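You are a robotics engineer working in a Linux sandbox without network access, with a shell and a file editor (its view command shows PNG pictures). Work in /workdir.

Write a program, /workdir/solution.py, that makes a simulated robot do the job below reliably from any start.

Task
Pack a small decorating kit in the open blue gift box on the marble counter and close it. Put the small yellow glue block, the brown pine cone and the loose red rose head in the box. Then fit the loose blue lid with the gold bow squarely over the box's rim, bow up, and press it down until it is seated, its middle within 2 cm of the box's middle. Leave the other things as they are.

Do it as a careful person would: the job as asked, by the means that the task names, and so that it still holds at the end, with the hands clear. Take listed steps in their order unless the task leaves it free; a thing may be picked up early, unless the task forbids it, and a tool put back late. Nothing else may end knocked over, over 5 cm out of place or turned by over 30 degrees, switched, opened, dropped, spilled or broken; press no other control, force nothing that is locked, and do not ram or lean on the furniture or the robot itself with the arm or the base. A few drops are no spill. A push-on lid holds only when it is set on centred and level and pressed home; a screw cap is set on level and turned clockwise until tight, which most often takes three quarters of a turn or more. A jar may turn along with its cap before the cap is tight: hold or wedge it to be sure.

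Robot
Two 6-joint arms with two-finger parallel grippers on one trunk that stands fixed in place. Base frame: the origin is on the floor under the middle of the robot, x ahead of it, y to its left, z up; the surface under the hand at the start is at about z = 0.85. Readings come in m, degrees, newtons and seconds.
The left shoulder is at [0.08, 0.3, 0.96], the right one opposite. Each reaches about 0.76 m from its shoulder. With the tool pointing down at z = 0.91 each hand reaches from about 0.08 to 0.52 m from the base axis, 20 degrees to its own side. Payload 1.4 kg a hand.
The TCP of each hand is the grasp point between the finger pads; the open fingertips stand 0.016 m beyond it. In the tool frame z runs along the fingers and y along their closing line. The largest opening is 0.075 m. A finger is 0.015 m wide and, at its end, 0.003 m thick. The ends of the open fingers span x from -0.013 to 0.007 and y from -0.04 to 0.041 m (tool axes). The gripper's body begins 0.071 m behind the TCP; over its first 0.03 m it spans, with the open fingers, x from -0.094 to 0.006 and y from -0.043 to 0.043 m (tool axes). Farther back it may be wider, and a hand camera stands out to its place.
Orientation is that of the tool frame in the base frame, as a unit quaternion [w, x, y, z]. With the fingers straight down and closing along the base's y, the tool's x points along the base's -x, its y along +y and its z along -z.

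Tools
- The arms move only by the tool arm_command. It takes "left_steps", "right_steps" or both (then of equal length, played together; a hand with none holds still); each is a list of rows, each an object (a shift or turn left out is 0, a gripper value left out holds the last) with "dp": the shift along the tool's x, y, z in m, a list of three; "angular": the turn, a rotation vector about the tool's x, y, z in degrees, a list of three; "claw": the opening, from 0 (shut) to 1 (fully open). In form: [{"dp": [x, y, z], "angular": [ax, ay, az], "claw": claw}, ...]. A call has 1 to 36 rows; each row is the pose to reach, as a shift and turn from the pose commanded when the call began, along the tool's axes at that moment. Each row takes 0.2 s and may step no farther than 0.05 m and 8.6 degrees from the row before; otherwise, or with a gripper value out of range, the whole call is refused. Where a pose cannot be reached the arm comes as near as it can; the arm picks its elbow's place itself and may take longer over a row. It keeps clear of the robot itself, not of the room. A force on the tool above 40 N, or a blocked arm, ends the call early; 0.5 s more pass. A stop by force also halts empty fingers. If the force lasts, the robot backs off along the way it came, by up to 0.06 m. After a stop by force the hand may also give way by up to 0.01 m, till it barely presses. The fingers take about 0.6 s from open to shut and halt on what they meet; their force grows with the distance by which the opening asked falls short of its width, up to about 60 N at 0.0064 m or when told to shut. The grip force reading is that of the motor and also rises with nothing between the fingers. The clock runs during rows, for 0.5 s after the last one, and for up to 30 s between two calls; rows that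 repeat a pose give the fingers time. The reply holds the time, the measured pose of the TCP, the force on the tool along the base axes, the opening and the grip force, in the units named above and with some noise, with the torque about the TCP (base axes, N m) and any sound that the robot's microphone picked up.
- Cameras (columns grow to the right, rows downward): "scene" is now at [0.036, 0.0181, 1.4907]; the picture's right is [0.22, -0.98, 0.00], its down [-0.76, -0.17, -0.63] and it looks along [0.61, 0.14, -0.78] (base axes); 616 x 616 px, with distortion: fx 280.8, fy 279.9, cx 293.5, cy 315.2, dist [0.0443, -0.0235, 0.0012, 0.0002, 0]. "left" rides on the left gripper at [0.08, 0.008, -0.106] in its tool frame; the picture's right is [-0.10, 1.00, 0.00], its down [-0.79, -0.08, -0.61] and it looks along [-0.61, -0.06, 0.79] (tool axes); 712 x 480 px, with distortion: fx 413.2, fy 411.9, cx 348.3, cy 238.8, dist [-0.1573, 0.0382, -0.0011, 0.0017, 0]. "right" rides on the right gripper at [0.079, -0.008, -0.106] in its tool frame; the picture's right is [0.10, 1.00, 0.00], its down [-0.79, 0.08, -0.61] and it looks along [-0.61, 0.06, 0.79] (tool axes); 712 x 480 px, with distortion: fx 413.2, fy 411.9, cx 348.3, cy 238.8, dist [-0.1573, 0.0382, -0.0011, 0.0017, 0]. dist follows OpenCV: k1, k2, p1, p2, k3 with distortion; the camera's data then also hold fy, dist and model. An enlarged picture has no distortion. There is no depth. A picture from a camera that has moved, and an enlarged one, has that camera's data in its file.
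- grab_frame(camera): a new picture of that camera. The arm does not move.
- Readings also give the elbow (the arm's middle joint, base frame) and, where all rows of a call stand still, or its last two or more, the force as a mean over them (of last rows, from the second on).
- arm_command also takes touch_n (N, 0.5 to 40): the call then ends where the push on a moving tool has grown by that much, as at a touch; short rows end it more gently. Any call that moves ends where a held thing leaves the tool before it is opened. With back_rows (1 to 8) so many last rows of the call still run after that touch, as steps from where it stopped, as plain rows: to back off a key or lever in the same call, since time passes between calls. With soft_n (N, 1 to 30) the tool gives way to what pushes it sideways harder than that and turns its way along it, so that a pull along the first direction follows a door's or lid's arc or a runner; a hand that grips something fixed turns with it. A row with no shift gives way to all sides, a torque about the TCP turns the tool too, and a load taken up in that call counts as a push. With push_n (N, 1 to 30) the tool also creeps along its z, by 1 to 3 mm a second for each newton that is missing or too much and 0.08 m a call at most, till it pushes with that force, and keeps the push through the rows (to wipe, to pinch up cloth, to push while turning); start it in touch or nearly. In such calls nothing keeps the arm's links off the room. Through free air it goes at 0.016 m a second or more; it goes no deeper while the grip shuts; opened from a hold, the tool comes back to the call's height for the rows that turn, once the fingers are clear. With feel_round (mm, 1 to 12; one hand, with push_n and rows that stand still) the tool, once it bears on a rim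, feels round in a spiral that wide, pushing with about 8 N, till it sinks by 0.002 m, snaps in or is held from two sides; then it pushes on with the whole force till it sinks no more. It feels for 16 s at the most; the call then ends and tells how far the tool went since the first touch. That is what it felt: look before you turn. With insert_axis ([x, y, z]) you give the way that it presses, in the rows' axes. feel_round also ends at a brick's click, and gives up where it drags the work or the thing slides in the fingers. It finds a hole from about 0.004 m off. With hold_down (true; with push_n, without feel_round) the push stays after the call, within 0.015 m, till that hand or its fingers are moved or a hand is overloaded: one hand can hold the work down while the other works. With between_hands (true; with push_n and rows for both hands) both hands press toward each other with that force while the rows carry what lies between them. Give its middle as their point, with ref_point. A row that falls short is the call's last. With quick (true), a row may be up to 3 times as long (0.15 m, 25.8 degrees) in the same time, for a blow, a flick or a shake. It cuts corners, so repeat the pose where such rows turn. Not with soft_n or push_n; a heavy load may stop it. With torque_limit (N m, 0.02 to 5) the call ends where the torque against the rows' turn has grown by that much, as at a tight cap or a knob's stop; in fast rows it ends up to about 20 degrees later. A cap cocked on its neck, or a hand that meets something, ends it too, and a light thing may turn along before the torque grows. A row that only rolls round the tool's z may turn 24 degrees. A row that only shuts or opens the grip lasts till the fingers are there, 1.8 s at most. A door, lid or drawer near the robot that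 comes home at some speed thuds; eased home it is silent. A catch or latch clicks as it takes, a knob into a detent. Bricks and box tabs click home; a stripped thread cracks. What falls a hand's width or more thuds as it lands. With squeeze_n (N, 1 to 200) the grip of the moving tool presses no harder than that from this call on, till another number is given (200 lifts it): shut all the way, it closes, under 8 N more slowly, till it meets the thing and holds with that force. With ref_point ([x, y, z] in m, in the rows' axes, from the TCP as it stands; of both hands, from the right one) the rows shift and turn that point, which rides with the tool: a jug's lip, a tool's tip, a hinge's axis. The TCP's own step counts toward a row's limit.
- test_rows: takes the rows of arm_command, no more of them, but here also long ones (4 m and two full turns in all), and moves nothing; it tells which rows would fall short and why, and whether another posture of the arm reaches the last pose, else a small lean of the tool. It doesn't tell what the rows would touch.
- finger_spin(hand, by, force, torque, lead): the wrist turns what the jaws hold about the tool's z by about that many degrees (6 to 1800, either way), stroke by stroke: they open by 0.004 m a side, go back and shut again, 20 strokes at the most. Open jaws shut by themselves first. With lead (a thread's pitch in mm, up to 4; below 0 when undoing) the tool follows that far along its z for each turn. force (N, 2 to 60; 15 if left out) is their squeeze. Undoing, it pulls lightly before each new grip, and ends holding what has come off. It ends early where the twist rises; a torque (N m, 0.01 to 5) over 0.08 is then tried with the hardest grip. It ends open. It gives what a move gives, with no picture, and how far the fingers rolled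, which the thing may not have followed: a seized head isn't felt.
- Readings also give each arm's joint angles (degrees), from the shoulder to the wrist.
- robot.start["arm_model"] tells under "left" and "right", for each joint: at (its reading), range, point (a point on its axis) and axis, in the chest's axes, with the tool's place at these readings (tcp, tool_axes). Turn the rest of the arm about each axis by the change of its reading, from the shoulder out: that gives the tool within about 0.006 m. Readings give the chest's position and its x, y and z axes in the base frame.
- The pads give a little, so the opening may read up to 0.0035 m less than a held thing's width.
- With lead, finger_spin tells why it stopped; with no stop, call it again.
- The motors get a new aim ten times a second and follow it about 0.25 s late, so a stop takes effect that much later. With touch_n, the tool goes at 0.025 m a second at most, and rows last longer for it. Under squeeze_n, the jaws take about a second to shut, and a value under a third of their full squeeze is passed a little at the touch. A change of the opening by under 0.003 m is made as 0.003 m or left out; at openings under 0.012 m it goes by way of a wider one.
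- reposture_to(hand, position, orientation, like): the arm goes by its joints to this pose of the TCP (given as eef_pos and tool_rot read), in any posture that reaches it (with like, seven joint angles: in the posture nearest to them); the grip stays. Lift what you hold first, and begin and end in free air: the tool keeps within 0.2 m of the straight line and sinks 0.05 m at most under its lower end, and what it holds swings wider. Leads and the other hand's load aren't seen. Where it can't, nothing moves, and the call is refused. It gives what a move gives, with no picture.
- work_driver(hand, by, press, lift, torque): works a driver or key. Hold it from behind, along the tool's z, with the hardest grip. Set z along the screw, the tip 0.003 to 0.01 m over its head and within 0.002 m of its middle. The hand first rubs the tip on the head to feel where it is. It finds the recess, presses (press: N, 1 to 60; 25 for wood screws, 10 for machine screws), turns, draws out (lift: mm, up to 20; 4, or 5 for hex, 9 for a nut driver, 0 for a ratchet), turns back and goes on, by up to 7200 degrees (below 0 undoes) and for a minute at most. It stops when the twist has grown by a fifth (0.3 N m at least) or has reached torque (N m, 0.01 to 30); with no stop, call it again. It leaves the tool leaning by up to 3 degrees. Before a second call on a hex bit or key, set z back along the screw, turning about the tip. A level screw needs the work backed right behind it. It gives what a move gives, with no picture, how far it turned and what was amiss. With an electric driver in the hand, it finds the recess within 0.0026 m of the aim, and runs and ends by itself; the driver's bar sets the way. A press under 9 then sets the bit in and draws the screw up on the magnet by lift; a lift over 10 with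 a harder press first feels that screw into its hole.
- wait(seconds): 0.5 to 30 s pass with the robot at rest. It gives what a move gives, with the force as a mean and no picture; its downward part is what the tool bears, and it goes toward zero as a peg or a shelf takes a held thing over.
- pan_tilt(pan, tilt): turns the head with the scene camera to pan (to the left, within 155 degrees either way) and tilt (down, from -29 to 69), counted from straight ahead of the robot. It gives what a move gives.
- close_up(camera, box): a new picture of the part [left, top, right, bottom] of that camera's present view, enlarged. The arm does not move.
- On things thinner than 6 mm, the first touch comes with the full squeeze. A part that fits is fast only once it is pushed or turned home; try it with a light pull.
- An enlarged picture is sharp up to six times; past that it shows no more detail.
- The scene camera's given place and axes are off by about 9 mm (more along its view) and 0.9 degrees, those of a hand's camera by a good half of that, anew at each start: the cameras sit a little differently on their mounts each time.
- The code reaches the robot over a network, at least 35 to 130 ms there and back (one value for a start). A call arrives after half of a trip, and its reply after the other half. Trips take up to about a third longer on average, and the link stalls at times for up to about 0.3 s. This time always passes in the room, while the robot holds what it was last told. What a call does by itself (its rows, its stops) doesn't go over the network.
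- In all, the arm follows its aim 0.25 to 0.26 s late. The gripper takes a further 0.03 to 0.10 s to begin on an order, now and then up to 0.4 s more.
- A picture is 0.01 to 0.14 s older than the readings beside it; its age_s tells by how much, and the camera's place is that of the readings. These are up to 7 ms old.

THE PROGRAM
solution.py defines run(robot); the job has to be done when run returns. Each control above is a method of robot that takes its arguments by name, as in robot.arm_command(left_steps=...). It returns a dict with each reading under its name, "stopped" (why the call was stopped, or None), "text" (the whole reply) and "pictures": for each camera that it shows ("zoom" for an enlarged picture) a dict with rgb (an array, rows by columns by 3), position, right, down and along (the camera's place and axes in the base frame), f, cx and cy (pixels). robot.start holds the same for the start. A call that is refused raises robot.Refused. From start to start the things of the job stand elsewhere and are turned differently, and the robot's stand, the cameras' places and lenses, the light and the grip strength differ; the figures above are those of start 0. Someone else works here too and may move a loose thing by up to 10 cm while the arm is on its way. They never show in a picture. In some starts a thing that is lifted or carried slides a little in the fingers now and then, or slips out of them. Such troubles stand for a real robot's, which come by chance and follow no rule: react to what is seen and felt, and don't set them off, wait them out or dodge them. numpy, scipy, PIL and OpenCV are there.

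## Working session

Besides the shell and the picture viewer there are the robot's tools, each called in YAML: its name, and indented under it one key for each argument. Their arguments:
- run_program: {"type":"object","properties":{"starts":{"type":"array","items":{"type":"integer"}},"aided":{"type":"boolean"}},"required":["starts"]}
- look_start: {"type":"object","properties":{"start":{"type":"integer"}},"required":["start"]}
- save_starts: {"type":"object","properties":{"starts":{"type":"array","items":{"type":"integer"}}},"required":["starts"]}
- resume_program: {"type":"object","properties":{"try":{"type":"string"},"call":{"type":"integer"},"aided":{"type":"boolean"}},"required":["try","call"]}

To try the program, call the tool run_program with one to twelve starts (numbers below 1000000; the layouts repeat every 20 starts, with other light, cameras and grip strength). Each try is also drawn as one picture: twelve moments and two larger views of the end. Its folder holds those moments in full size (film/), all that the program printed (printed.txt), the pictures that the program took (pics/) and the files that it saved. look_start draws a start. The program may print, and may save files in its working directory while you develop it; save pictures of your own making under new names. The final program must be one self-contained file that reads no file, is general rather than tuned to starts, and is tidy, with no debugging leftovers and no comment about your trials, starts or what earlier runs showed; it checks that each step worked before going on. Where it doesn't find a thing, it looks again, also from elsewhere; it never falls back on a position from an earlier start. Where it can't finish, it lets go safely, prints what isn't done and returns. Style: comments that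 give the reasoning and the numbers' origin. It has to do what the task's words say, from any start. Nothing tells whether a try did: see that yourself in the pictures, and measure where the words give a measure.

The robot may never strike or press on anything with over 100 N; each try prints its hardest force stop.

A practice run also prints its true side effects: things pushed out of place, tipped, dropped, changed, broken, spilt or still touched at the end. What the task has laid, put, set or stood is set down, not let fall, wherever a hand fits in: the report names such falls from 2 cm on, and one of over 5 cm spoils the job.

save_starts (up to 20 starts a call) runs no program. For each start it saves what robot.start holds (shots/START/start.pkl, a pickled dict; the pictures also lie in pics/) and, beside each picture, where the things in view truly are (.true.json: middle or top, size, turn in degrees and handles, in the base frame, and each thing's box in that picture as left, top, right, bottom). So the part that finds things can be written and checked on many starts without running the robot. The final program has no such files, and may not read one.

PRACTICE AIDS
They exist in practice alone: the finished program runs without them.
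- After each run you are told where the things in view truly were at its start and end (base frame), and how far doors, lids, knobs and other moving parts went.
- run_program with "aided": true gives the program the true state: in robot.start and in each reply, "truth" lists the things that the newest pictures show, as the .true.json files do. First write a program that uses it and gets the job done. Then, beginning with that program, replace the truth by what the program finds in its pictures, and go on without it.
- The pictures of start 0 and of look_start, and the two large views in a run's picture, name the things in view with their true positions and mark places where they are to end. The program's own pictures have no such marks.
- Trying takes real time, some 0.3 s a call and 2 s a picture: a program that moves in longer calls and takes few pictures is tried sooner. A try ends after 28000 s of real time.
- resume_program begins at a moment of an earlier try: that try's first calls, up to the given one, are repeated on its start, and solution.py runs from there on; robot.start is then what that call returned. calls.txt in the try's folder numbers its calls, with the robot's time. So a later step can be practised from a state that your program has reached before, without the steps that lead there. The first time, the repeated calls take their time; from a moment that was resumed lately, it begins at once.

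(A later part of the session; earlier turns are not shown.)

```bash
cd /workdir; cat src/h_job.py
```

```text
# ---------------------------------------------------------------- the job

class Job:
    """The steps of the job. Each checks its outcome and raises Trouble if it did not work."""

    def __init__(self, robot):
        self.robot, belief = robot, Belief()
        self.left, self.right = self.arms = [Arm(robot, side, belief) for side in ("left", "right")]
        self.things = [Thing(belief, Box()), Thing(belief, Lid()), Thing(belief, Glue(), GlueOnEdge()),
                       Thing(belief, Cone(), LyingCone()), Thing(belief, Rose())]
        self.box, self.lid, *self.items = self.things
        self.eyes = Eyes(robot, belief, self.arms, self.things)
        self.places, self.measured, self.missed, self.blocked, self.pressed = [], [], [], [], False
        DEV["job"] = self  #DEV

    # ---- getting about

    def planner(self, arm):
        self.places += [thing.middle[:2] for thing in self.things
                        if thing.anchor is not None and not thing.holder]
        area = np.min(self.places, 0), np.max(self.places, 0)
        return Planner(arm, self.things, area, self.eyes.edge)

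    def travel(self, arm, goal):
        arm.go(self.planner(arm).route(goal))

    @staticmethod
    def berth(arm):
        """Where a hand waits: high and to its own side, out of the scene camera's way."""
        side = np.sign(arm.link.base[1])
        return frame(pointing(side * 0.6, 0.6), [0.29, side * 0.46, TABLE + 0.21])

    def park(self, *arms):
        for arm in arms:
            if norm(arm.tool[:3, 3] - self.berth(arm)[:3, 3]) > 0.03:
                self.travel(arm, self.berth(arm))

    def other(self, arm):
        return self.left if arm is self.right else self.right

    def begin(self):
        """Clears the view and looks for all things. Nothing near the hands is higher than the box."""
        for arm in self.arms:
            arm.view(self.robot.start["pictures"][arm.side])
            arm.go(between(arm.tool, away(arm.link, arm.tool, 1, 0.13, 0.02, 0, 0.2)))
            arm.view()
            arm.go(between(arm.tool, self.berth(arm)))
        self.robot.pan_tilt(pan=0, tilt=50)
        view = self.eyes.wide()
        say("EDGE", round(self.eyes.edge, 3))  #DEV
        self.places.append([self.eyes.edge + 0.1, 0])
        for thing in self.things:
            self.eyes.search(view, thing, at_box=False)

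    def ready(self, arm):
        """Gives an arm the counter to itself; two looks at the box then tell its offsets."""
        self.park(self.other(arm))
        if arm not in self.measured:
            for slant in (0.4, -0.5):
                self.travel(arm, self.planner(arm).lookout(self.box.middle, slant))
                self.check(arm, self.box)
            self.measured.append(arm)

    # ---- looking

    def check(self, arm, thing):
        """Looks for a thing with the scene camera and a hand's; True if either saw it."""
        view = arm.view()
        seen = self.eyes.sight(self.eyes.close(thing.middle), thing) | self.eyes.sight(view, thing)
        truth_of(thing, arm)  #DEV
        return seen

    def confirm(self, arm, thing, planned):
        """Makes sure that a thing is still about where it was when the hand's way was planned."""
        # The hand itself hides it, if it was missed at this place before and then found there again.
        if not self.check(arm, thing) and not (
                thing.sure and any(norm(thing.middle - place) < 0.006 for place in self.missed)):
            self.missed.append(thing.middle)
            thing.sure = False
            raise Trouble(f"the {thing.name} is not seen where it was")
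        step = difference(thing.pose, planned)
        if norm(step[:3]) > 0.015 or thing.period and norm(step[3:]) > 15 * DEGREE:
            raise Trouble(f"the {thing.name} has moved")

    def find(self, thing):
        """Makes sure of a thing's place, looking from elsewhere if need be; False if it is unseen."""
        eyes = self.eyes
        for arms in ([], self.arms):
            self.park(*arms)
            if thing.anchor is not None and eyes.sight(eyes.close(thing.middle), thing):
                return True
        if eyes.search(eyes.wide(), thing):
            return True
        return any(eyes.search(view, thing) for view in self.other_views(thing))

    def other_views(self, thing):
        """More pictures to search for a thing: enlarged ones, then those of the hands' cameras."""
        spots = vectors(self.eyes.edge + 0.15, [0.2, 0, -0.2], TABLE)
        for spot in spots:
            yield self.eyes.close(spot, 0.2)
        if not thing.edges:
            yield from self.peeks()
        if thing.edges or not self.eyes.at_box(thing):
            for arm, spot in zip(self.arms, spots[::2]):
                self.park(self.other(arm))
                self.travel(arm, self.planner(arm).lookout(spot * [1, 0.6, 1], 0))
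                yield arm.view()

    def peeks(self):
        """Pictures of what the box's walls hide from the scene camera."""
        box = self.box
        # Places for an item in the box, and more thinly round it, that no picture has shown yet.
        inner, outer = np.linspace(-0.045, 0.045, 7), np.linspace(-0.15, 0.15, 7)
        points = carry(box.pose, [(x, y, 0.02) for x, y in product(inner, inner)] + [
            (x, y, 0.02) for x, y in product(outer, outer) if max(abs(x), abs(y)) > 0.09])
        points = points[~past_walls(self.eyes.whole.pose[:3, 3], box, points)]
        for arm in (self.right, self.left, self.right):
            if len(points):
                self.ready(arm)
                self.travel(arm, self.planner(arm).peek(box, points))
                view = arm.view()
                self.eyes.sight(view, box)
                say("PEEK", arm.side, len(points), in_sight(view.camera(), box, points).sum())  #DEV
                points = points[~in_sight(view.camera(), box, points)]
                yield view

    def require(self, thing):
        """Finds a thing. At the box it may be hidden from all sides; it then counts as being there."""
        if thing is self.box and self.eyes.at_box(self.lid) or self.find(thing):
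            return
        if thing.edges or not self.eyes.at_box(thing):
            thing.anchor = None
            raise Trouble(f"the {thing.name} is nowhere to be seen")
        print(f"The {thing.name} went into the box, but is not to be seen there.")

    # ---- packing

    def pack(self, item):
        """Takes an item one step nearer to being packed."""
        if not item.holder:
            self.require(self.box)
            self.require(item)
            item.packed = self.eyes.at_box(item)
        if not item.holder and not item.packed:
            self.take(item)
        if item.holder:
            self.put(item.holder, item)

    def take(self, item):
        plans = []
        for arm in sorted(self.arms, key=lambda arm: norm(item.middle - arm.link.base)):
            plans.append((*self.planner(arm).pick(item, self.box), arm))
            if plans[-1][0] < 2 * Planner.FAILS and plans[-1][1] < Planner.FAILS:
                break
        total, taking, way, width, arm = min(plans, key=lambda plan: plan[0] + 3 * plan[1])
        say("PICK", item.name, type(item.shape).__name__, arm.side, "cost", round(taking, 1), round(total, 1), "width", round(width * 1000), "tilt", round(180 - np.degrees(tilt_of(way[0]))))  #DEV
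        if taking > 2 * Planner.FAILS:
            raise Trouble(f"no hand can get at the {item.name}")
        if arm not in self.measured:
            self.ready(arm)
            return self.take(item)
        planned = item.pose

        def follow():
            self.confirm(arm, item, planned)
            return shifted(way, (item.pose - planned)[:3, 3])

        self.ready(arm)
        self.travel(arm, way[-1])
        arm.go(follow()[:2:-1], 0.015, claw=width / OPEN)
        way = follow()
        arm.go(way[2::-1], 0.01)
        say("  err", difference(way[0], arm.tool) * 1000)  #DEV
        arm.settle(way[0])
        say("  err", difference(way[0], arm.tool) * 1000)  #DEV
        arm.shut(item.squeeze)
        say("  width", round(arm.width * 1000, 1), arm.grip)  #DEV
        if arm.width < 0.015:
            raise Trouble(f"the fingers missed the {item.name}")
        # The fingers have centred it between them.
        held = inverse(arm.tool) @ item.pose
        held[1, 3] -= carry(inverse(arm.tool), [item.middle])[0, 1]
        arm.hold(item, held)
        arm.go(self.planner(arm).way_out()[1:], 0.015)

    def put(self, arm, item):
        box = self.box
        self.check(arm, item)
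        planner = self.planner(arm)
        way, cost = planner.drop(item, box, self.blocked)
        say("DROP", item.name, "cost", round(cost, 1), "uv", planner.last[:2] * 1000, "turn/tip/bank", np.degrees(planner.last[2:5]), "fall", round(planner.last[5] * 1000), "tilt", round(180 - np.degrees(tilt_of(way[0]))))  #DEV
        if cost > 4 * Planner.FAILS:
            raise Trouble(f"the {item.name} does not go into the box as it is held")
        planned = box.pose
        self.travel(arm, way[-1])
        self.confirm(arm, box, planned)
        way = box.pose @ inverse(planned) @ way
        arm.go(way[:4:-1], 0.012)
        say("  err", difference(way[5], arm.tool) * 1000)  #DEV
        # The arm gives by about 1 mm a newton, so it goes on in short moves and stops when it lags.
        for first, last in ((4, 3), (2, 2), (1, 1), (0, 0)):
            arm.go(way[last:first + 1][::-1], 0.01, gain=0)
            say("  err", difference(way[last], arm.tool) * 1000, arm.reply[arm.side + "_force"], round(arm.width * 1000, 1))  #DEV
            if (arm.tool - way[last])[2, 3] > 0.01:
                break
        # After two places were blocked, the item may as well be laid on what is there.
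        height = carry(item.pose, item.hull)[:, 2].min() - TABLE - BOX_FLOOR
        if (arm.tool - way[0])[2, 3] > 0.01 and height > (0.017 if len(self.blocked) < 2 else 0.04):
            self.blocked.append((inverse(box.pose) @ way[0] @ arm.held)[:2, 3])
            raise Trouble("the hand does not get down into the box")
        self.eyes.close(box.middle); truth_of(item, arm); truth_of(box, arm)  #DEV
        arm.release(arm.width + 0.01).stand(item.pose, 0.004, TABLE + BOX_FLOOR)
        self.blocked = []
        arm.go(way[max(last, 1):], 0.012)
        arm.open()
        item.packed = self.check(arm, item) and self.eyes.at_box(item)

    # ---- closing

    def seated(self):
        """Whether the lid is believed to be seated. On the rim it would be 13 mm or 10 degrees off."""
        pose = self.lid.pose
        return (self.eyes.at_box(self.lid) and abs(pose[2, 3] - TABLE - LID_SEAT) < 0.006
                and tilt_of(pose) < 4 * DEGREE)

    def close(self, lid):
        """Takes the lid one step nearer to being seated."""
        if not lid.holder:
            self.require(lid)
            self.require(self.box)
            lid.packed = self.pressed and self.seated()
        if not lid.holder and not lid.packed:
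            arm, grip, spot = self.lid_plan()
            self.take_lid(arm, *grip)
            if spot is not None:
                self.set_down(arm, shifted(spot, np.array([[0.0], [HOVER]]) * UP) @ inverse(arm.held))
        if lid.holder:
            self.fit(lid.holder)

    def lid_plan(self):
        """The arm that takes the lid, its grip, and the spot where it hands it over, if it has to."""
        lid, box = self.lid, self.box
        planners = [self.planner(arm) for arm in self.arms]
        plans = []
        for planner in planners:
            best, cost = cheapest(partial(planner.closing, lid, box, lid.pose[None]),
                                  Planner.CLOSING_RANGES, 25)
            plans.append((cost, planner.arm, best[1:], None))
        for first, second in permutations(planners):
            def relay(x, y, yaw, *values):
                spot = standing(x, y, yaw)
                return (first.lid_move(lid, lid.pose[None], spot, *values[:3])
                        + second.closing(lid, box, spot, *values[3:]))

            if min(plan[0] for plan in plans) > 6:
                best, cost = cheapest(
                    relay, first.spots + Planner.GRIP_RANGES + Planner.CLOSING_RANGES, 50)
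                plans.append((cost + 2, first.arm, best[3:6], standing(*best[:3])))
        say("LID plans", [(round(p[0], 1), p[1].side, p[2] * [57.3, 1, 57.3], p[3] is not None and p[3][:2, 3] * 1000) for p in plans])  #DEV
        cost, arm, grip, spot = min(plans, key=lambda plan: plan[0])
        if cost > 2 * Planner.FAILS:
            raise Trouble("no hand can take the lid to the box")
        if arm not in self.measured:
            self.ready(arm)
            return self.lid_plan()
        return arm, grip, spot

    def take_lid(self, arm, pitch, end, twist):
        lid, planned, grip = self.lid, self.lid.pose, bow_grip(pitch, end)
        twisted = frame(turn(2, twist)) @ grip
        self.pressed = False
        self.ready(arm)
        self.travel(arm, planned @ twisted @ STAND_OFF)
        self.confirm(arm, lid, planned)
        goal = lid.pose @ twisted
        arm.go(between(arm.tool, goal), 0.012)
        arm.settle(goal)
        arm.shut(lid.squeeze)
        say("  width", round(arm.width * 1000, 1), arm.reply[arm.side + "_gripper_force"])  #DEV
        if not arm.EMPTY < arm.width < 0.022:
            raise Trouble("the fingers did not get the bow's knot")
        arm.hold(lid, inverse(grip))
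        arm.go(between(arm.tool, shifted(arm.tool, HOVER * UP)), 0.015)
        self.check(arm, lid)
        say("  held vs plan", difference(arm.held, inverse(grip)) * 1000)  #DEV

    def set_down(self, arm, way):
        """Sets the hand's load on the counter, by a way up from there."""
        self.travel(arm, way[-1])
        arm.go(way[::-1], 0.01, gain=0)
        arm.press(way[0], 2)
        arm.press(arm.tool, 0)
        thing = arm.release(OPEN)
        thing.stand(thing.pose, 0.01)
        arm.go(way[1:], 0.015)

    def fit(self, arm):
        lid, box, eyes = self.lid, self.box, self.eyes
        seats = np.array([seat(box, quarter) for quarter in range(4)])
        costs = self.planner(arm).bow_ways(seats, inverse(arm.held), lid)
        quarter = costs.argmin()
        say("FIT costs", costs)  #DEV
        if costs.min() > 2 * Planner.FAILS:
            raise Trouble("the lid does not go onto the box as it is held")

        def look():
            """Measures box and lid in one picture, and gives the tool's way for them."""
            view, planned = eyes.close(box.middle + 0.07 * UP, 0.14), box.pose
            if not eyes.sight(view, box) or norm(difference(box.pose, planned)[:3]) > 0.01:
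                raise Trouble("the box is not seen where it was")
            if not (eyes.sight(view, lid) or eyes.sight(arm.view(), lid)):
                raise Trouble("the lid is not seen in the hand")
            say("  rel", difference(lid.pose, seat(box, quarter)) * np.repeat([1000, 57.3], 3), *true_rel())  #DEV
            return hook(seat(box, quarter), arm.link.base) @ inverse(arm.held)

        self.travel(arm, shifted(seats[quarter], HOVER * UP) @ inverse(arm.held))
        arm.go(between(arm.tool, look()[0]), 0.015)
        stages = look()
        arm.settle(stages[0])
        arm.go(stages[1], 0.004, gain=0)
        say("  err", difference(stages[1], arm.tool) * 1000)  #DEV
        arm.settle(stages[1], 0.005)       # the corner has to be under the rim before it moves in
        for stage in stages[2:]:
            arm.go(stage, 0.004, gain=0)
            say("  err", difference(stage, arm.tool) * 1000)  #DEV
        arm.press(stages[-1], 8)
        say("  err", difference(stages[-1], arm.tool) * 1000)  #DEV
        if (arm.tool - stages[-1])[2, 3] > 0.007:
            raise Trouble("the lid has come down on the rim")
        arm.press(stages[-1], 25)
        arm.press(stages[-1], 0)
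        self.pressed = True
        arm.release(OPEN)
        arm.go(between(arm.tool, shifted(arm.tool, HOVER * UP)), 0.015)
        self.check(arm, lid)
        self.park(arm)

    # ---- trouble

    def recover(self, unload):
        """Notes a lost load and backs the hands out into free air; to `unload`, sets a load down."""
        for arm in self.arms:
            thing = arm.load
            if thing:
                arm.shut(thing.squeeze)
            if thing and arm.width < arm.EMPTY:
                say("LOST", thing.name, thing.middle * 1000)  #DEV
                arm.release(arm.width)
                if not self.eyes.at_box(thing):
                    thing.stand(thing.pose)
                elif thing.edges:
                    thing.free(standing(*thing.pose[:2, 3], yaw_of(thing.pose), TABLE + thing.on_box), 0.01)
                else:
                    thing.stand(thing.pose, height=TABLE + thing.on_box)
            elif not thing and arm.EMPTY < arm.width < 0.05:
                arm.open(arm.width + 0.01)
            if arm.tool[2, 3] < TABLE + 0.15:
                arm.move(self.planner(arm).way_out()[1:], 0.012)
            if arm.load and unload:
                self.set_down(arm, self.planner(arm).set_down(arm.load.middle))
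                arm.move(self.planner(arm).way_out()[1:], 0.012)
            if not arm.load and arm.width < OPEN - 0.001:
                arm.open()

    def attempt(self, step, *arguments):
        """Runs a step, and tells whether it went through."""
        try:
            step(*arguments)
        except (Trouble, self.robot.Refused) as trouble:
            print(f"Mishap: {trouble}.")
            say("MISHAP", trouble)  #DEV
            return False
        return True

    def persist(self, step, thing):
        """Repeats a step till its thing is in place. A load is taken anew after three mishaps."""
        mishaps = 0
        for _ in range(12):
            if thing.packed:
                return
            if self.attempt(step, thing):
                continue
            mishaps = mishaps + 1 if thing.holder else 0
            self.attempt(self.recover, mishaps >= 3)
            if thing.anchor is None or self.box.anchor is None:
                break
        self.attempt(self.recover, True)

    def work(self):
        self.begin()
        for item in self.items:
            self.persist(self.pack, item)
        # Before the lid goes on, none of the kit may be left lying on the counter.
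        self.park(*self.arms)
        view = self.eyes.wide()
        for item in self.items:
            if item.packed and self.eyes.search(view, item, at_box=False):
                item.packed = False
        for item in self.items:
            self.persist(self.pack, item)
        if all(item.packed for item in self.items):
            self.persist(self.close, self.lid)
```

```bash
cd /workdir; cat src/a_head.py src/b_kin.py src/c_things.py
```

```text
"""Packs the glue block, the pine cone and the rose head into the gift box and fits its lid.

The joints are soft and their readings are some degrees off, while the lid has only 1.5 mm of
play on the box. So one Kalman filter estimates the cameras' mounts, the joints' offsets and the
things' places from every picture, and all moves are planned on that estimate against a model of
the hand. Units are metres, radians and newtons; a pose is a 4 x 4 matrix.
"""
from functools import partial
from itertools import permutations, product

import cv2
import numpy as np
from scipy.spatial.transform import Rotation

TABLE = 0.85                             # height of the counter, as given with the robot
UP = np.array([0.0, 0.0, 1.0])
SIDES = np.array([[1.0, 0, 0], [0, 1, 0], [-1, 0, 0], [0, -1, 0]])
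DOWN_TOOL = np.diag([-1.0, 1.0, -1.0])   # fingers straight down, closing along y
DEGREE = np.pi / 180


# ---------------------------------------------------------------- poses and numerics

def turn(axis, angle):
    """Rotation matrices about a coordinate axis (0, 1 or 2), for one angle or many."""
    angle = np.asarray(angle, float)
    i, j = (axis + 1) % 3, (axis + 2) % 3
    out = np.zeros(angle.shape + (3, 3))
    out[..., axis, axis] = 1.0
    out[..., i, i] = out[..., j, j] = np.cos(angle)
    out[..., j, i] = np.sin(angle)
    out[..., i, j] = -np.sin(angle)
    return out


def frame(rot=np.eye(3), pos=(0, 0, 0)):
    """Poses from rotations and positions (one or many of either)."""
    rot, pos = np.asarray(rot, float), np.asarray(pos, float)
    out = np.zeros(np.broadcast_shapes(rot.shape[:-2], pos.shape[:-1]) + (4, 4))
    out[..., :3, :3] = rot
    out[..., :3, 3] = pos
    out[..., 3, 3] = 1.0
    return out


def vectors(*parts):
    return np.stack(np.broadcast_arrays(*parts), -1).astype(float)


def standing(x, y, yaw, height=TABLE):
    return frame(turn(2, yaw), vectors(x, y, height))


def inverse(pose):
    rot = np.swapaxes(pose[..., :3, :3], -1, -2)
    return frame(rot, -(rot @ pose[..., :3, 3:])[..., 0])


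def carry(pose, points):
    """Points (n x 3) of a pose's own frame, in the outer frame; for one pose or many."""
    return np.asarray(points) @ np.swapaxes(pose[..., :3, :3], -1, -2) + pose[..., None, :3, 3]


def shifted(pose, shift):
    return frame(pose[..., :3, :3], pose[..., :3, 3] + shift)


def nudged(pose, step):
    """The pose shifted by step[:3] and turned about its own origin by step[3:] (outer axes)."""
    step = np.asarray(step, float)
    rot = Rotation.from_rotvec(step[..., 3:].reshape(-1, 3)).as_matrix()
    return frame(rot.reshape(step.shape[:-1] + (3, 3)) @ pose[..., :3, :3],
                 pose[..., :3, 3] + step[..., :3])


def difference(goal, pose):
    """The step for which nudged(pose, step) is the goal."""
    rot = Rotation.from_matrix(goal[..., :3, :3] @ np.swapaxes(pose[..., :3, :3], -1, -2))
    return np.concatenate([goal[..., :3, 3] - pose[..., :3, 3], rot.as_rotvec()], -1)


def between(first, last, count=8):
    """A straight way of poses."""
    return nudged(first, np.linspace(0, 1, count)[:, None] * difference(last, first))


def yaw_of(pose):
    return np.arctan2(pose[1, 0], pose[0, 0])


def tilt_of(pose):
    return np.arccos(np.clip(pose[..., 2, 2], -1, 1))


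def wrapped(angle, period):
    return (angle + period / 2) % period - period / 2


def norm(vector):
    return np.linalg.norm(vector, axis=-1)


def ramp(value, low, high):
    return np.clip((value - low) / (high - low), 0, 1)


def jacobian(function, size, step=1e-5):
    """A function's value and slope at zero."""
    value = function(np.zeros(size))
    return value, np.stack([(function(step * unit) - value) / step for unit in np.eye(size)], -1)


def cheapest(cost, ranges, rounds):
    """Minimises a cost over ranges by differential evolution; gives the values and their cost.

    The cost takes one array of samples for each range.
    """
    random = np.random.default_rng(0)
    low, high = np.array(ranges, float).T
    samples = random.uniform(low, high, (15 * rounds, len(low)))
    costs = cost(*samples.T)
    for k in range(rounds):
        order = np.argsort(costs)[:int(120 - 85 * k / rounds)]
        samples, costs = samples[order], costs[order]
        leader, first, second = (samples[random.integers(count, size=len(samples))]
                                 for count in (len(samples) // 5, len(samples), len(samples)))
        step = (leader - samples + first - second) * random.uniform(0.3, 0.9, (len(samples), 1))
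        trials = np.clip(samples + step * (random.random(step.shape) < 0.8), low, high)
        trial_costs = cost(*trials.T)
        better = trial_costs < costs
        samples[better], costs[better] = trials[better], trial_costs[better]
    return samples[costs.argmin()], costs.min()


def cheapest_of_three(cost, ranges, rounds, index):
    """The same for a cost with several valleys along one range, which is searched in thirds."""
    ends = np.linspace(*ranges[index], 4)
    return min((cheapest(cost, ranges[:index] + [third] + ranges[index + 1:], rounds)
                for third in zip(ends, ends[1:])), key=lambda found: found[1])


class Belief:
    """A Kalman filter over named groups of corrections."""

    def __init__(self):
        self.mean, self.cov, self.slots = np.zeros(0), np.zeros((0, 0)), {}

    def __getitem__(self, name):
        return self.mean[self.slots[name]]

    def reset(self, name, spread):
        """Starts a group anew at zero, independent of all the others."""
        if name not in self.slots:
            self.slots[name] = slice(len(self.mean), len(self.mean) + len(spread))
            self.mean, self.cov = (np.pad(a, (0, len(spread))) for a in (self.mean, self.cov))
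        slot = self.slots[name]
        self.mean[slot] = self.cov[slot] = self.cov[:, slot] = 0
        self.loosen(name, spread)

    def loosen(self, name, spread):
        self.cov[self.slots[name], self.slots[name]] += np.diag(np.square(spread))

    def learn(self, miss, limit=np.inf):
        """Takes in a measurement; `miss` gives its error under the belief, in its own spreads.

        One that lies more than `limit` spreads from what is expected is refused (False).
        """
        prior = self.mean

        def miss_at(mean):
            self.mean = mean
            return miss()

        mean = prior
        for _ in range(3):
            value, slope = jacobian(lambda step: miss_at(mean + step), len(mean))
            surprise = slope @ (mean - prior) - value
            weight = np.linalg.inv(slope @ self.cov @ slope.T + np.eye(len(value)))
            gain = self.cov @ slope.T @ weight
            mean = prior + gain @ surprise
        if surprise @ weight @ surprise > limit ** 2:
            self.mean = prior
            return False
        keep = np.eye(len(mean)) - gain @ slope
        self.mean, self.cov = mean, keep @ self.cov @ keep.T + gain @ gain.T
        return True


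# ---------------------------------------------------------------- the arm's geometry

class Linkage:
    """Closed-form kinematics of one arm, with the lengths taken from the robot's arm model.

    The arm is a turntable, three parallel pitch joints and a two-joint wrist. A posture holds
    their angles: azimuth, upper arm from upright, elbow's bend, wrist's pitch, swing and roll.
    """

    def __init__(self, start, side):
        model = start["arm_model"][side]
        point, axis = np.array(model["point"]), np.array(model["axis"])
        at, self.range = np.radians(model["at"]), np.radians(model["range"])
        self.base = np.array(start["chest position"]) + [point[0, 0], point[0, 1], point[1, 2]]
        self.offset = norm(point[1, :2] - point[0, :2])
        self.upper, self.fore = norm(point[3] - point[1]), norm(point[4] - point[3])
        bend = np.arccos((point[3] - point[1]) @ (point[4] - point[3]) / self.upper / self.fore)
        self.straight = at[3] - bend              # the elbow's reading when it is stretched
        wrist = point[6] + axis[6] * ((point[5] - point[6]) @ axis[6])
        self.neck = norm(wrist - point[4])
        self.wrist = np.array(model["tool_axes"]) @ (wrist - model["tcp"]) * [1, 0, 1]

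    def posture(self, pose):
        """Postures for tool poses; beyond the reach the elbow's bend comes out negative."""
        rot = pose[..., :3, :3]
        wrist = pose[..., :3, 3] + rot @ self.wrist - self.base
        azimuth = np.arctan2(wrist[..., 1], wrist[..., 0])
        local = turn(2, -azimuth) @ rot @ DOWN_TOOL
        lean = -np.arctan2(local[..., 0, 2], local[..., 2, 2])
        swing = -np.arcsin(np.clip(local[..., 1, 2], -1, 1))
        roll = np.arctan2(local[..., 1, 0], local[..., 1, 1])
        out = norm(wrist[..., :2]) - self.offset - self.neck * np.sin(lean)
        up = wrist[..., 2] + self.neck * np.cos(lean)
        cosine = (out**2 + up**2 - self.upper**2 - self.fore**2) / (2 * self.upper * self.fore)
        bend = np.arccos(np.clip(cosine, -1, 1))
        upper = np.arctan2(out, up) - np.arctan2(self.fore * np.sin(bend),
                                                 self.upper + self.fore * np.cos(bend))
        return vectors(azimuth, upper, bend - np.arccosh(np.maximum(cosine, 1)),
                       np.pi - lean - upper - bend, swing, roll)

    def room(self, posture):
        """How far the tool may stray before the arm is stretched or a joint at its end."""
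        _, _, bend, pitch, swing, roll = np.moveaxis(posture, -1, 0)
        reach = np.sign(bend) * (self.upper + self.fore) * (1 - np.cos(bend / 2))
        # The swing stays 15 degrees short of its end, where two joints of the wrist line up.
        spare = np.min([self.range[3, 1] - self.straight - bend, self.range[6, 1] - abs(roll),
                        self.range[4, 1] - abs(pitch - self.straight),
                        self.range[5, 1] - 105 * DEGREE - abs(swing)], axis=0)
        return np.minimum(reach, 0.15 * spare)    # the hand is about 0.15 m long

    def joints(self, posture):
        """Places of the shoulder, the elbow, the wrist's pitch joint and the wrist's centre."""
        azimuth, slopes = posture[..., :1], np.cumsum(posture[..., 1:4], -1)
        lengths = np.array([self.upper, self.fore, self.neck])
        out = np.cumsum(np.insert(lengths * np.sin(slopes), 0, self.offset, -1), -1)
        up = np.cumsum(np.insert(lengths * np.cos(slopes), 0, 0, -1), -1)
        return self.base + vectors(out * np.cos(azimuth), out * np.sin(azimuth), up)

    def pose(self, posture):
        azimuth, upper, bend, pitch, swing, roll = np.moveaxis(posture, -1, 0)
        rot = (turn(2, azimuth) @ turn(1, upper + bend + pitch - np.pi) @ turn(0, swing)
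               @ turn(2, roll) @ DOWN_TOOL)
        return frame(rot, self.joints(posture)[..., 3, :] - rot @ self.wrist)

    def bearing(self, point):
        """The azimuth of a point, seen from the arm's base."""
        return np.arctan2(point[..., 1] - self.base[1], point[..., 0] - self.base[0])


def pointing(heading, pitch, bank=0.0):
    """Tool axes that close square to a heading and pitch the fingers forward along it.

    `bank` tips the closing line out of the level.
    """
    return turn(2, heading) @ turn(0, bank) @ turn(1, -np.asarray(pitch)) @ DOWN_TOOL


def block(xs, ys, zs):
    """The eight corners of a cuboid."""
    return np.array(list(product(xs, ys, zs)), float)


# The gripper in tool axes. Opening, fingertips and body are from the robot's description; the
# rest is measured on pictures of the hand. A finger's sections are z, least x and thickness.
OPEN = 0.075
FINGER = np.array([[0.016, -0.008, 0.003], [0.0, -0.015, 0.006], [-0.02, -0.028, 0.012],
                   [-0.04, -0.048, 0.018], [-0.054, -0.09, 0.023], [-0.07, -0.094, 0.023]])
BODY = block((-0.096, 0.008), (-0.045, 0.045), (-0.092, -0.068))
MOTOR = block((-0.074, -0.014), (-0.03, 0.03), (-0.2, -0.092))
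STALK = block((-0.014, 0.075), (-0.013, 0.013), (-0.122, -0.108))
CAMERA = carry(frame(turn(1, -38 * DEGREE), (0.088, 0, -0.116)),
               block((-0.015, 0.015), (-0.022, 0.022), (-0.015, 0.015)))
LINK_RADIUS = 0.05


def finger_pieces(width):
    """Both fingers at an opening, as convex pieces of eight corners."""
    return [np.array([[x, sign * (width / 2 + y), z] for z, least, thick in FINGER[k:k + 2]
                      for x in (least, 0.006) for y in (0, thick)])
            for sign in (-1, 1) for k in range(len(FINGER) - 1)]


def wire(pieces, spacing):
    """Points along the edges of pieces of eight corners, thinned out where they crowd."""
    points = np.concatenate([
        np.linspace(piece[k], piece[k | bit], int(norm(piece[k] - piece[k | bit]) / spacing) + 2)
        for piece in pieces for k in range(8) for bit in (1, 2, 4) if not k & bit])
    kept = []
    for point in points:
        if not kept or norm(np.array(kept) - point).min() > 0.003:
            kept.append(point)
    return np.array(kept)


# ---------------------------------------------------------------- the things

# All sizes are measured on calibrated pictures. A thing's origin is the middle of its foot.
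BOX_HALF, BOX_WALL, BOX_HIGH, BOX_FLOOR = 0.0654, 0.00135, 0.0966, 0.004
LID_HALF, LID_HIGH, LID_BEVEL, LID_CORNER = 0.0695, 0.0296, 0.0016, 0.0044
LID_SEAT = 0.071                              # height of the seated lid's foot
RIBBON_HALF, RIBBON_TOP = 0.0091, 0.0303     # the lid's ribbon runs along the lid's x
BOW_SKEW = 9 * DEGREE                        # the loops do not lie quite square to the ribbon
BOW = carry(frame(turn(2, BOW_SKEW)), block((-0.01, 0.01), (-0.042, 0.042), (LID_HIGH, 0.052)))


def rings(*sections):
    """Points on a round body, from its heights and radii."""
    angles = np.arange(12) * np.pi / 6
    return np.concatenate([vectors(r * np.cos(angles), r * np.sin(angles), z) for z, r in sections])


class Shape:
    """How a thing looks as it lies in one way."""

    period = 0.0      # it looks the same after this turn; 0 if round
    edges = None      # for the exact fit of its pose
    on_box = BOX_FLOOR      # the height at which it comes to rest if it falls over the box

    def spins(self, pose, step):
        """The pose turned about its own z in steps, through all that looks different."""
        return pose @ frame(turn(2, np.arange(-self.period / 2, self.period / 2 + 1e-3, step)))

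    def patches(self, eye):
        """Convex pieces that show the thing's colour to an eye, and pieces that interrupt it."""
        return [self.hull], []


class Glue(Shape):
    name, colour, period = "glue block", "yellow", np.pi / 2
    half, high, corner = (0.02, 0.02), 0.022, 0.004
    # The hull is the outline that a camera sees, the bulk is what must be kept clear.
    hull = bulk = np.r_[block((-0.02, 0.02), (-0.017, 0.017), (0.003, 0.019)),
                        block((-0.017, 0.017), (-0.02, 0.02), (0.003, 0.019)),
                        block((-0.017, 0.017), (-0.017, 0.017), (0, 0.022))]
    # Its width between the fingers, the height of the grip, the most bank of the closing line,
    # the tilt from which it rights itself when let go, and the squeeze.
    width, waist, bank, lean, squeeze = 0.04, 0.013, 5 * DEGREE, 12 * DEGREE, 10.0


class GlueOnEdge(Glue):
    period, half, high, width, waist = np.pi, (0.02, 0.011), 0.04, 0.022, 0.022
    hull = bulk = carry(frame(turn(0, np.pi / 2), (0, 0.011, 0.02)), Glue.hull)


class Cone(Shape):
    name, colour = "pine cone", "brown"
    half, high, corner = (0.022, 0.022), 0.056, 0.022
    hull = rings((0.002, 0.019), (0.011, 0.0215), (0.029, 0.018), (0.046, 0.012), (0.055, 0.002))
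    bulk = rings((0.002, 0.02), (0.03, 0.022), (0.056, 0.012))
    # It tapers upward, so a grip above its thickest part would squeeze it out.
    width, waist, bank, lean, squeeze = 0.042, 0.017, 10 * DEGREE, 6 * DEGREE, 8.0


class LyingCone(Cone):
    """On its side, with the origin under its thickest part; the taper tips it by 12 degrees."""

    period, half, high = 2 * np.pi, (0.036, 0.022), 0.034
    hull, bulk = (carry(frame(turn(1, 102 * DEGREE), (-0.02, 0, 0.021)), points)
                  for points in (Cone.hull, Cone.bulk))
    waist, bank, lean = 0.016, 20 * DEGREE, 20 * DEGREE


class Rose(Shape):
    name, colour = "rose head", "red"
    half, high, corner = (0.02, 0.02), 0.034, 0.02      # with its sepals
    hull = rings((0.002, 0.006), (0.01, 0.013), (0.016, 0.0145), (0.025, 0.013), (0.03, 0.006))
    bulk = rings((0.003, 0.015), (0.017, 0.02), (0.034, 0.015))
    # Petals bruise, and the touch overruns the squeeze by some newtons; 1 N is ample for its weight.
    width, waist, bank, lean, squeeze = 0.034, 0.017, 15 * DEGREE, 20 * DEGREE, 1.0


def along(first, last, inward, count):
    """Samples of a straight edge: rows of point, direction and way to the blue side."""
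    points = first + np.linspace(0.05, 0.95, count)[:, None] * (last - first)
    return np.c_[points, np.tile(np.r_[(last - first) / norm(last - first), inward], (count, 1))]


class Box(Shape):
    name, colour, period = "gift box", "blue", np.pi / 2
    half, high, corner = (BOX_HALF, BOX_HALF), BOX_HIGH, 0.0
    hull = block((-BOX_HALF, BOX_HALF), (-BOX_HALF, BOX_HALF), (0, BOX_HIGH))

    def patches(self, eye):
        return [self.hull[self.hull @ out > 0] for out in SIDES if eye @ out > BOX_HALF], []

    def edges(self, eye):
        """The edges where the box's blue ends, seen from an eye in the box's frame.

        A far wall shows only its thin blue rim; it is marked by having no blue side.
        """
        facing = SIDES @ eye > BOX_HALF
        rows, top = [], BOX_HIGH * UP
        for k, out in enumerate(SIDES):
            side = SIDES[(k + 1) % 4]
            left, right = BOX_HALF * (out - side), BOX_HALF * (out + side)
            if facing[k]:
                inner = 1 - BOX_WALL / BOX_HALF
                rows.append(along(inner * left + top, inner * right + top, out - UP, 30))
                rows.append(along(left, right, UP, 16))
            else:
                rows.append(along(left + top, right + top, 0 * out, 30))
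            if facing[k] != facing[(k + 1) % 4]:
                rows.append(along(right, right + top, -(out + side), 18))
        return np.concatenate(rows)


class Lid(Shape):
    name, colour, period = "lid", "blue", np.pi
    half, high, corner = (LID_HALF, LID_HALF), LID_HIGH, LID_CORNER
    hull = block((-LID_HALF, LID_HALF), (-LID_HALF, LID_HALF), (0, LID_HIGH))
    bulk, squeeze, on_box = wire([hull], 0.02), 50.0, (LID_SEAT + BOX_HIGH) / 2

    def patches(self, eye):
        return [self.hull], [block((-LID_HALF, LID_HALF), (-RIBBON_HALF, RIBBON_HALF), [LID_HIGH]),
                             BOW]

    def leanings(self, box):
        """For each side round the box, the poses in which the lid may lean on it from there."""
        for side in np.arange(12) * np.pi / 6:
            poses = np.concatenate([self.spins(frame(turn(2, side) @ turn(1, tilt)), 15 * DEGREE)
                                    for tilt in np.arange(15, 70, 12) * DEGREE])
            lowest = carry(poses, self.hull)[..., 2].min(1)
            yield shifted(poses, box[:3, 3] + 0.11 * turn(2, side)[:, 0] - lowest[:, None] * UP)

    def edges(self, eye):
        """The same as for the box; the lid's top and corners are bevelled."""
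        facing = SIDES @ eye > LID_HALF
        rows, core = [], LID_HALF - LID_BEVEL
        for k, out in enumerate(SIDES):
            side = SIDES[(k + 1) % 4]
            if facing[k]:
                middle, inward = LID_HALF * out, UP
            elif (eye - core * out - LID_HIGH * UP) @ (out + UP) > 0:
                middle, inward = LID_HALF * out + (LID_HIGH - LID_BEVEL) * UP, UP - out
            else:
                middle, inward = core * out + LID_HIGH * UP, -out
            edge = along(middle - core * side, middle + core * side, inward, 30)
            rows.append(edge[abs(edge[:, 1]) > RIBBON_HALF + 0.003])
            if facing[k] != facing[(k + 1) % 4]:
                near, far = (out, side) if facing[k] else (side, out)
                if (eye - LID_HALF * near - core * far) @ (near + far) > 0:
                    near, far = far, near
                corner = LID_HALF * near + (LID_HALF - LID_CORNER) * far
                rows.append(along(corner, corner + (LID_HIGH - LID_BEVEL) * UP, -(out + side), 6))
        if eye[2] > 2 * LID_HIGH:
            for end, out in product(SIDES[::2], SIDES[1::2]):
                start = RIBBON_HALF * out + RIBBON_TOP * UP
                rows.append(along(start + 0.02 * end, start + core * end, out, 8))
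        return np.concatenate(rows)


class Thing:
    """The estimate of where a thing is. It also has the attributes of its present shape."""

    def __init__(self, belief, *shapes):
        self.belief, self.shapes, self.shape = belief, shapes, shapes[0]
        self.anchor, self.holder, self.sure, self.packed = None, None, False, False

    def __getattr__(self, name):
        return getattr(self.shape, name)

    @property
    def pose(self):
        pose = nudged(self.anchor, self.belief[self.name])
        return self.holder.tool @ pose if self.holder else pose

    @property
    def middle(self):
        return self.pose[:3, 3] + self.high / 2 * self.pose[:3, 2]

    def contains(self, point):
        """Whether a point lies within the thing's outline, seen from above."""
        return bool(np.all(abs(carry(inverse(self.pose), [point])[0, :2]) < self.half))

    def stand(self, pose, spread=0.05, height=TABLE):
        """Starts the estimate anew, with the thing standing level near a pose."""
        self.anchor, self.holder = standing(*pose[:2, 3], yaw_of(pose), height), None
        self.belief.reset(self.name, [spread, spread, 0, 0, 0, 20 * spread])
        self.sure = spread < 0.01

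    def free(self, pose, spread, holder=None):
        """The same for a thing that may lie anyhow, or that rides in a hand."""
        self.anchor, self.holder = inverse(holder.tool) @ pose if holder else pose, holder
        self.belief.reset(self.name, np.repeat([spread, 20 * spread], 3))
        self.sure = spread < 0.01
```

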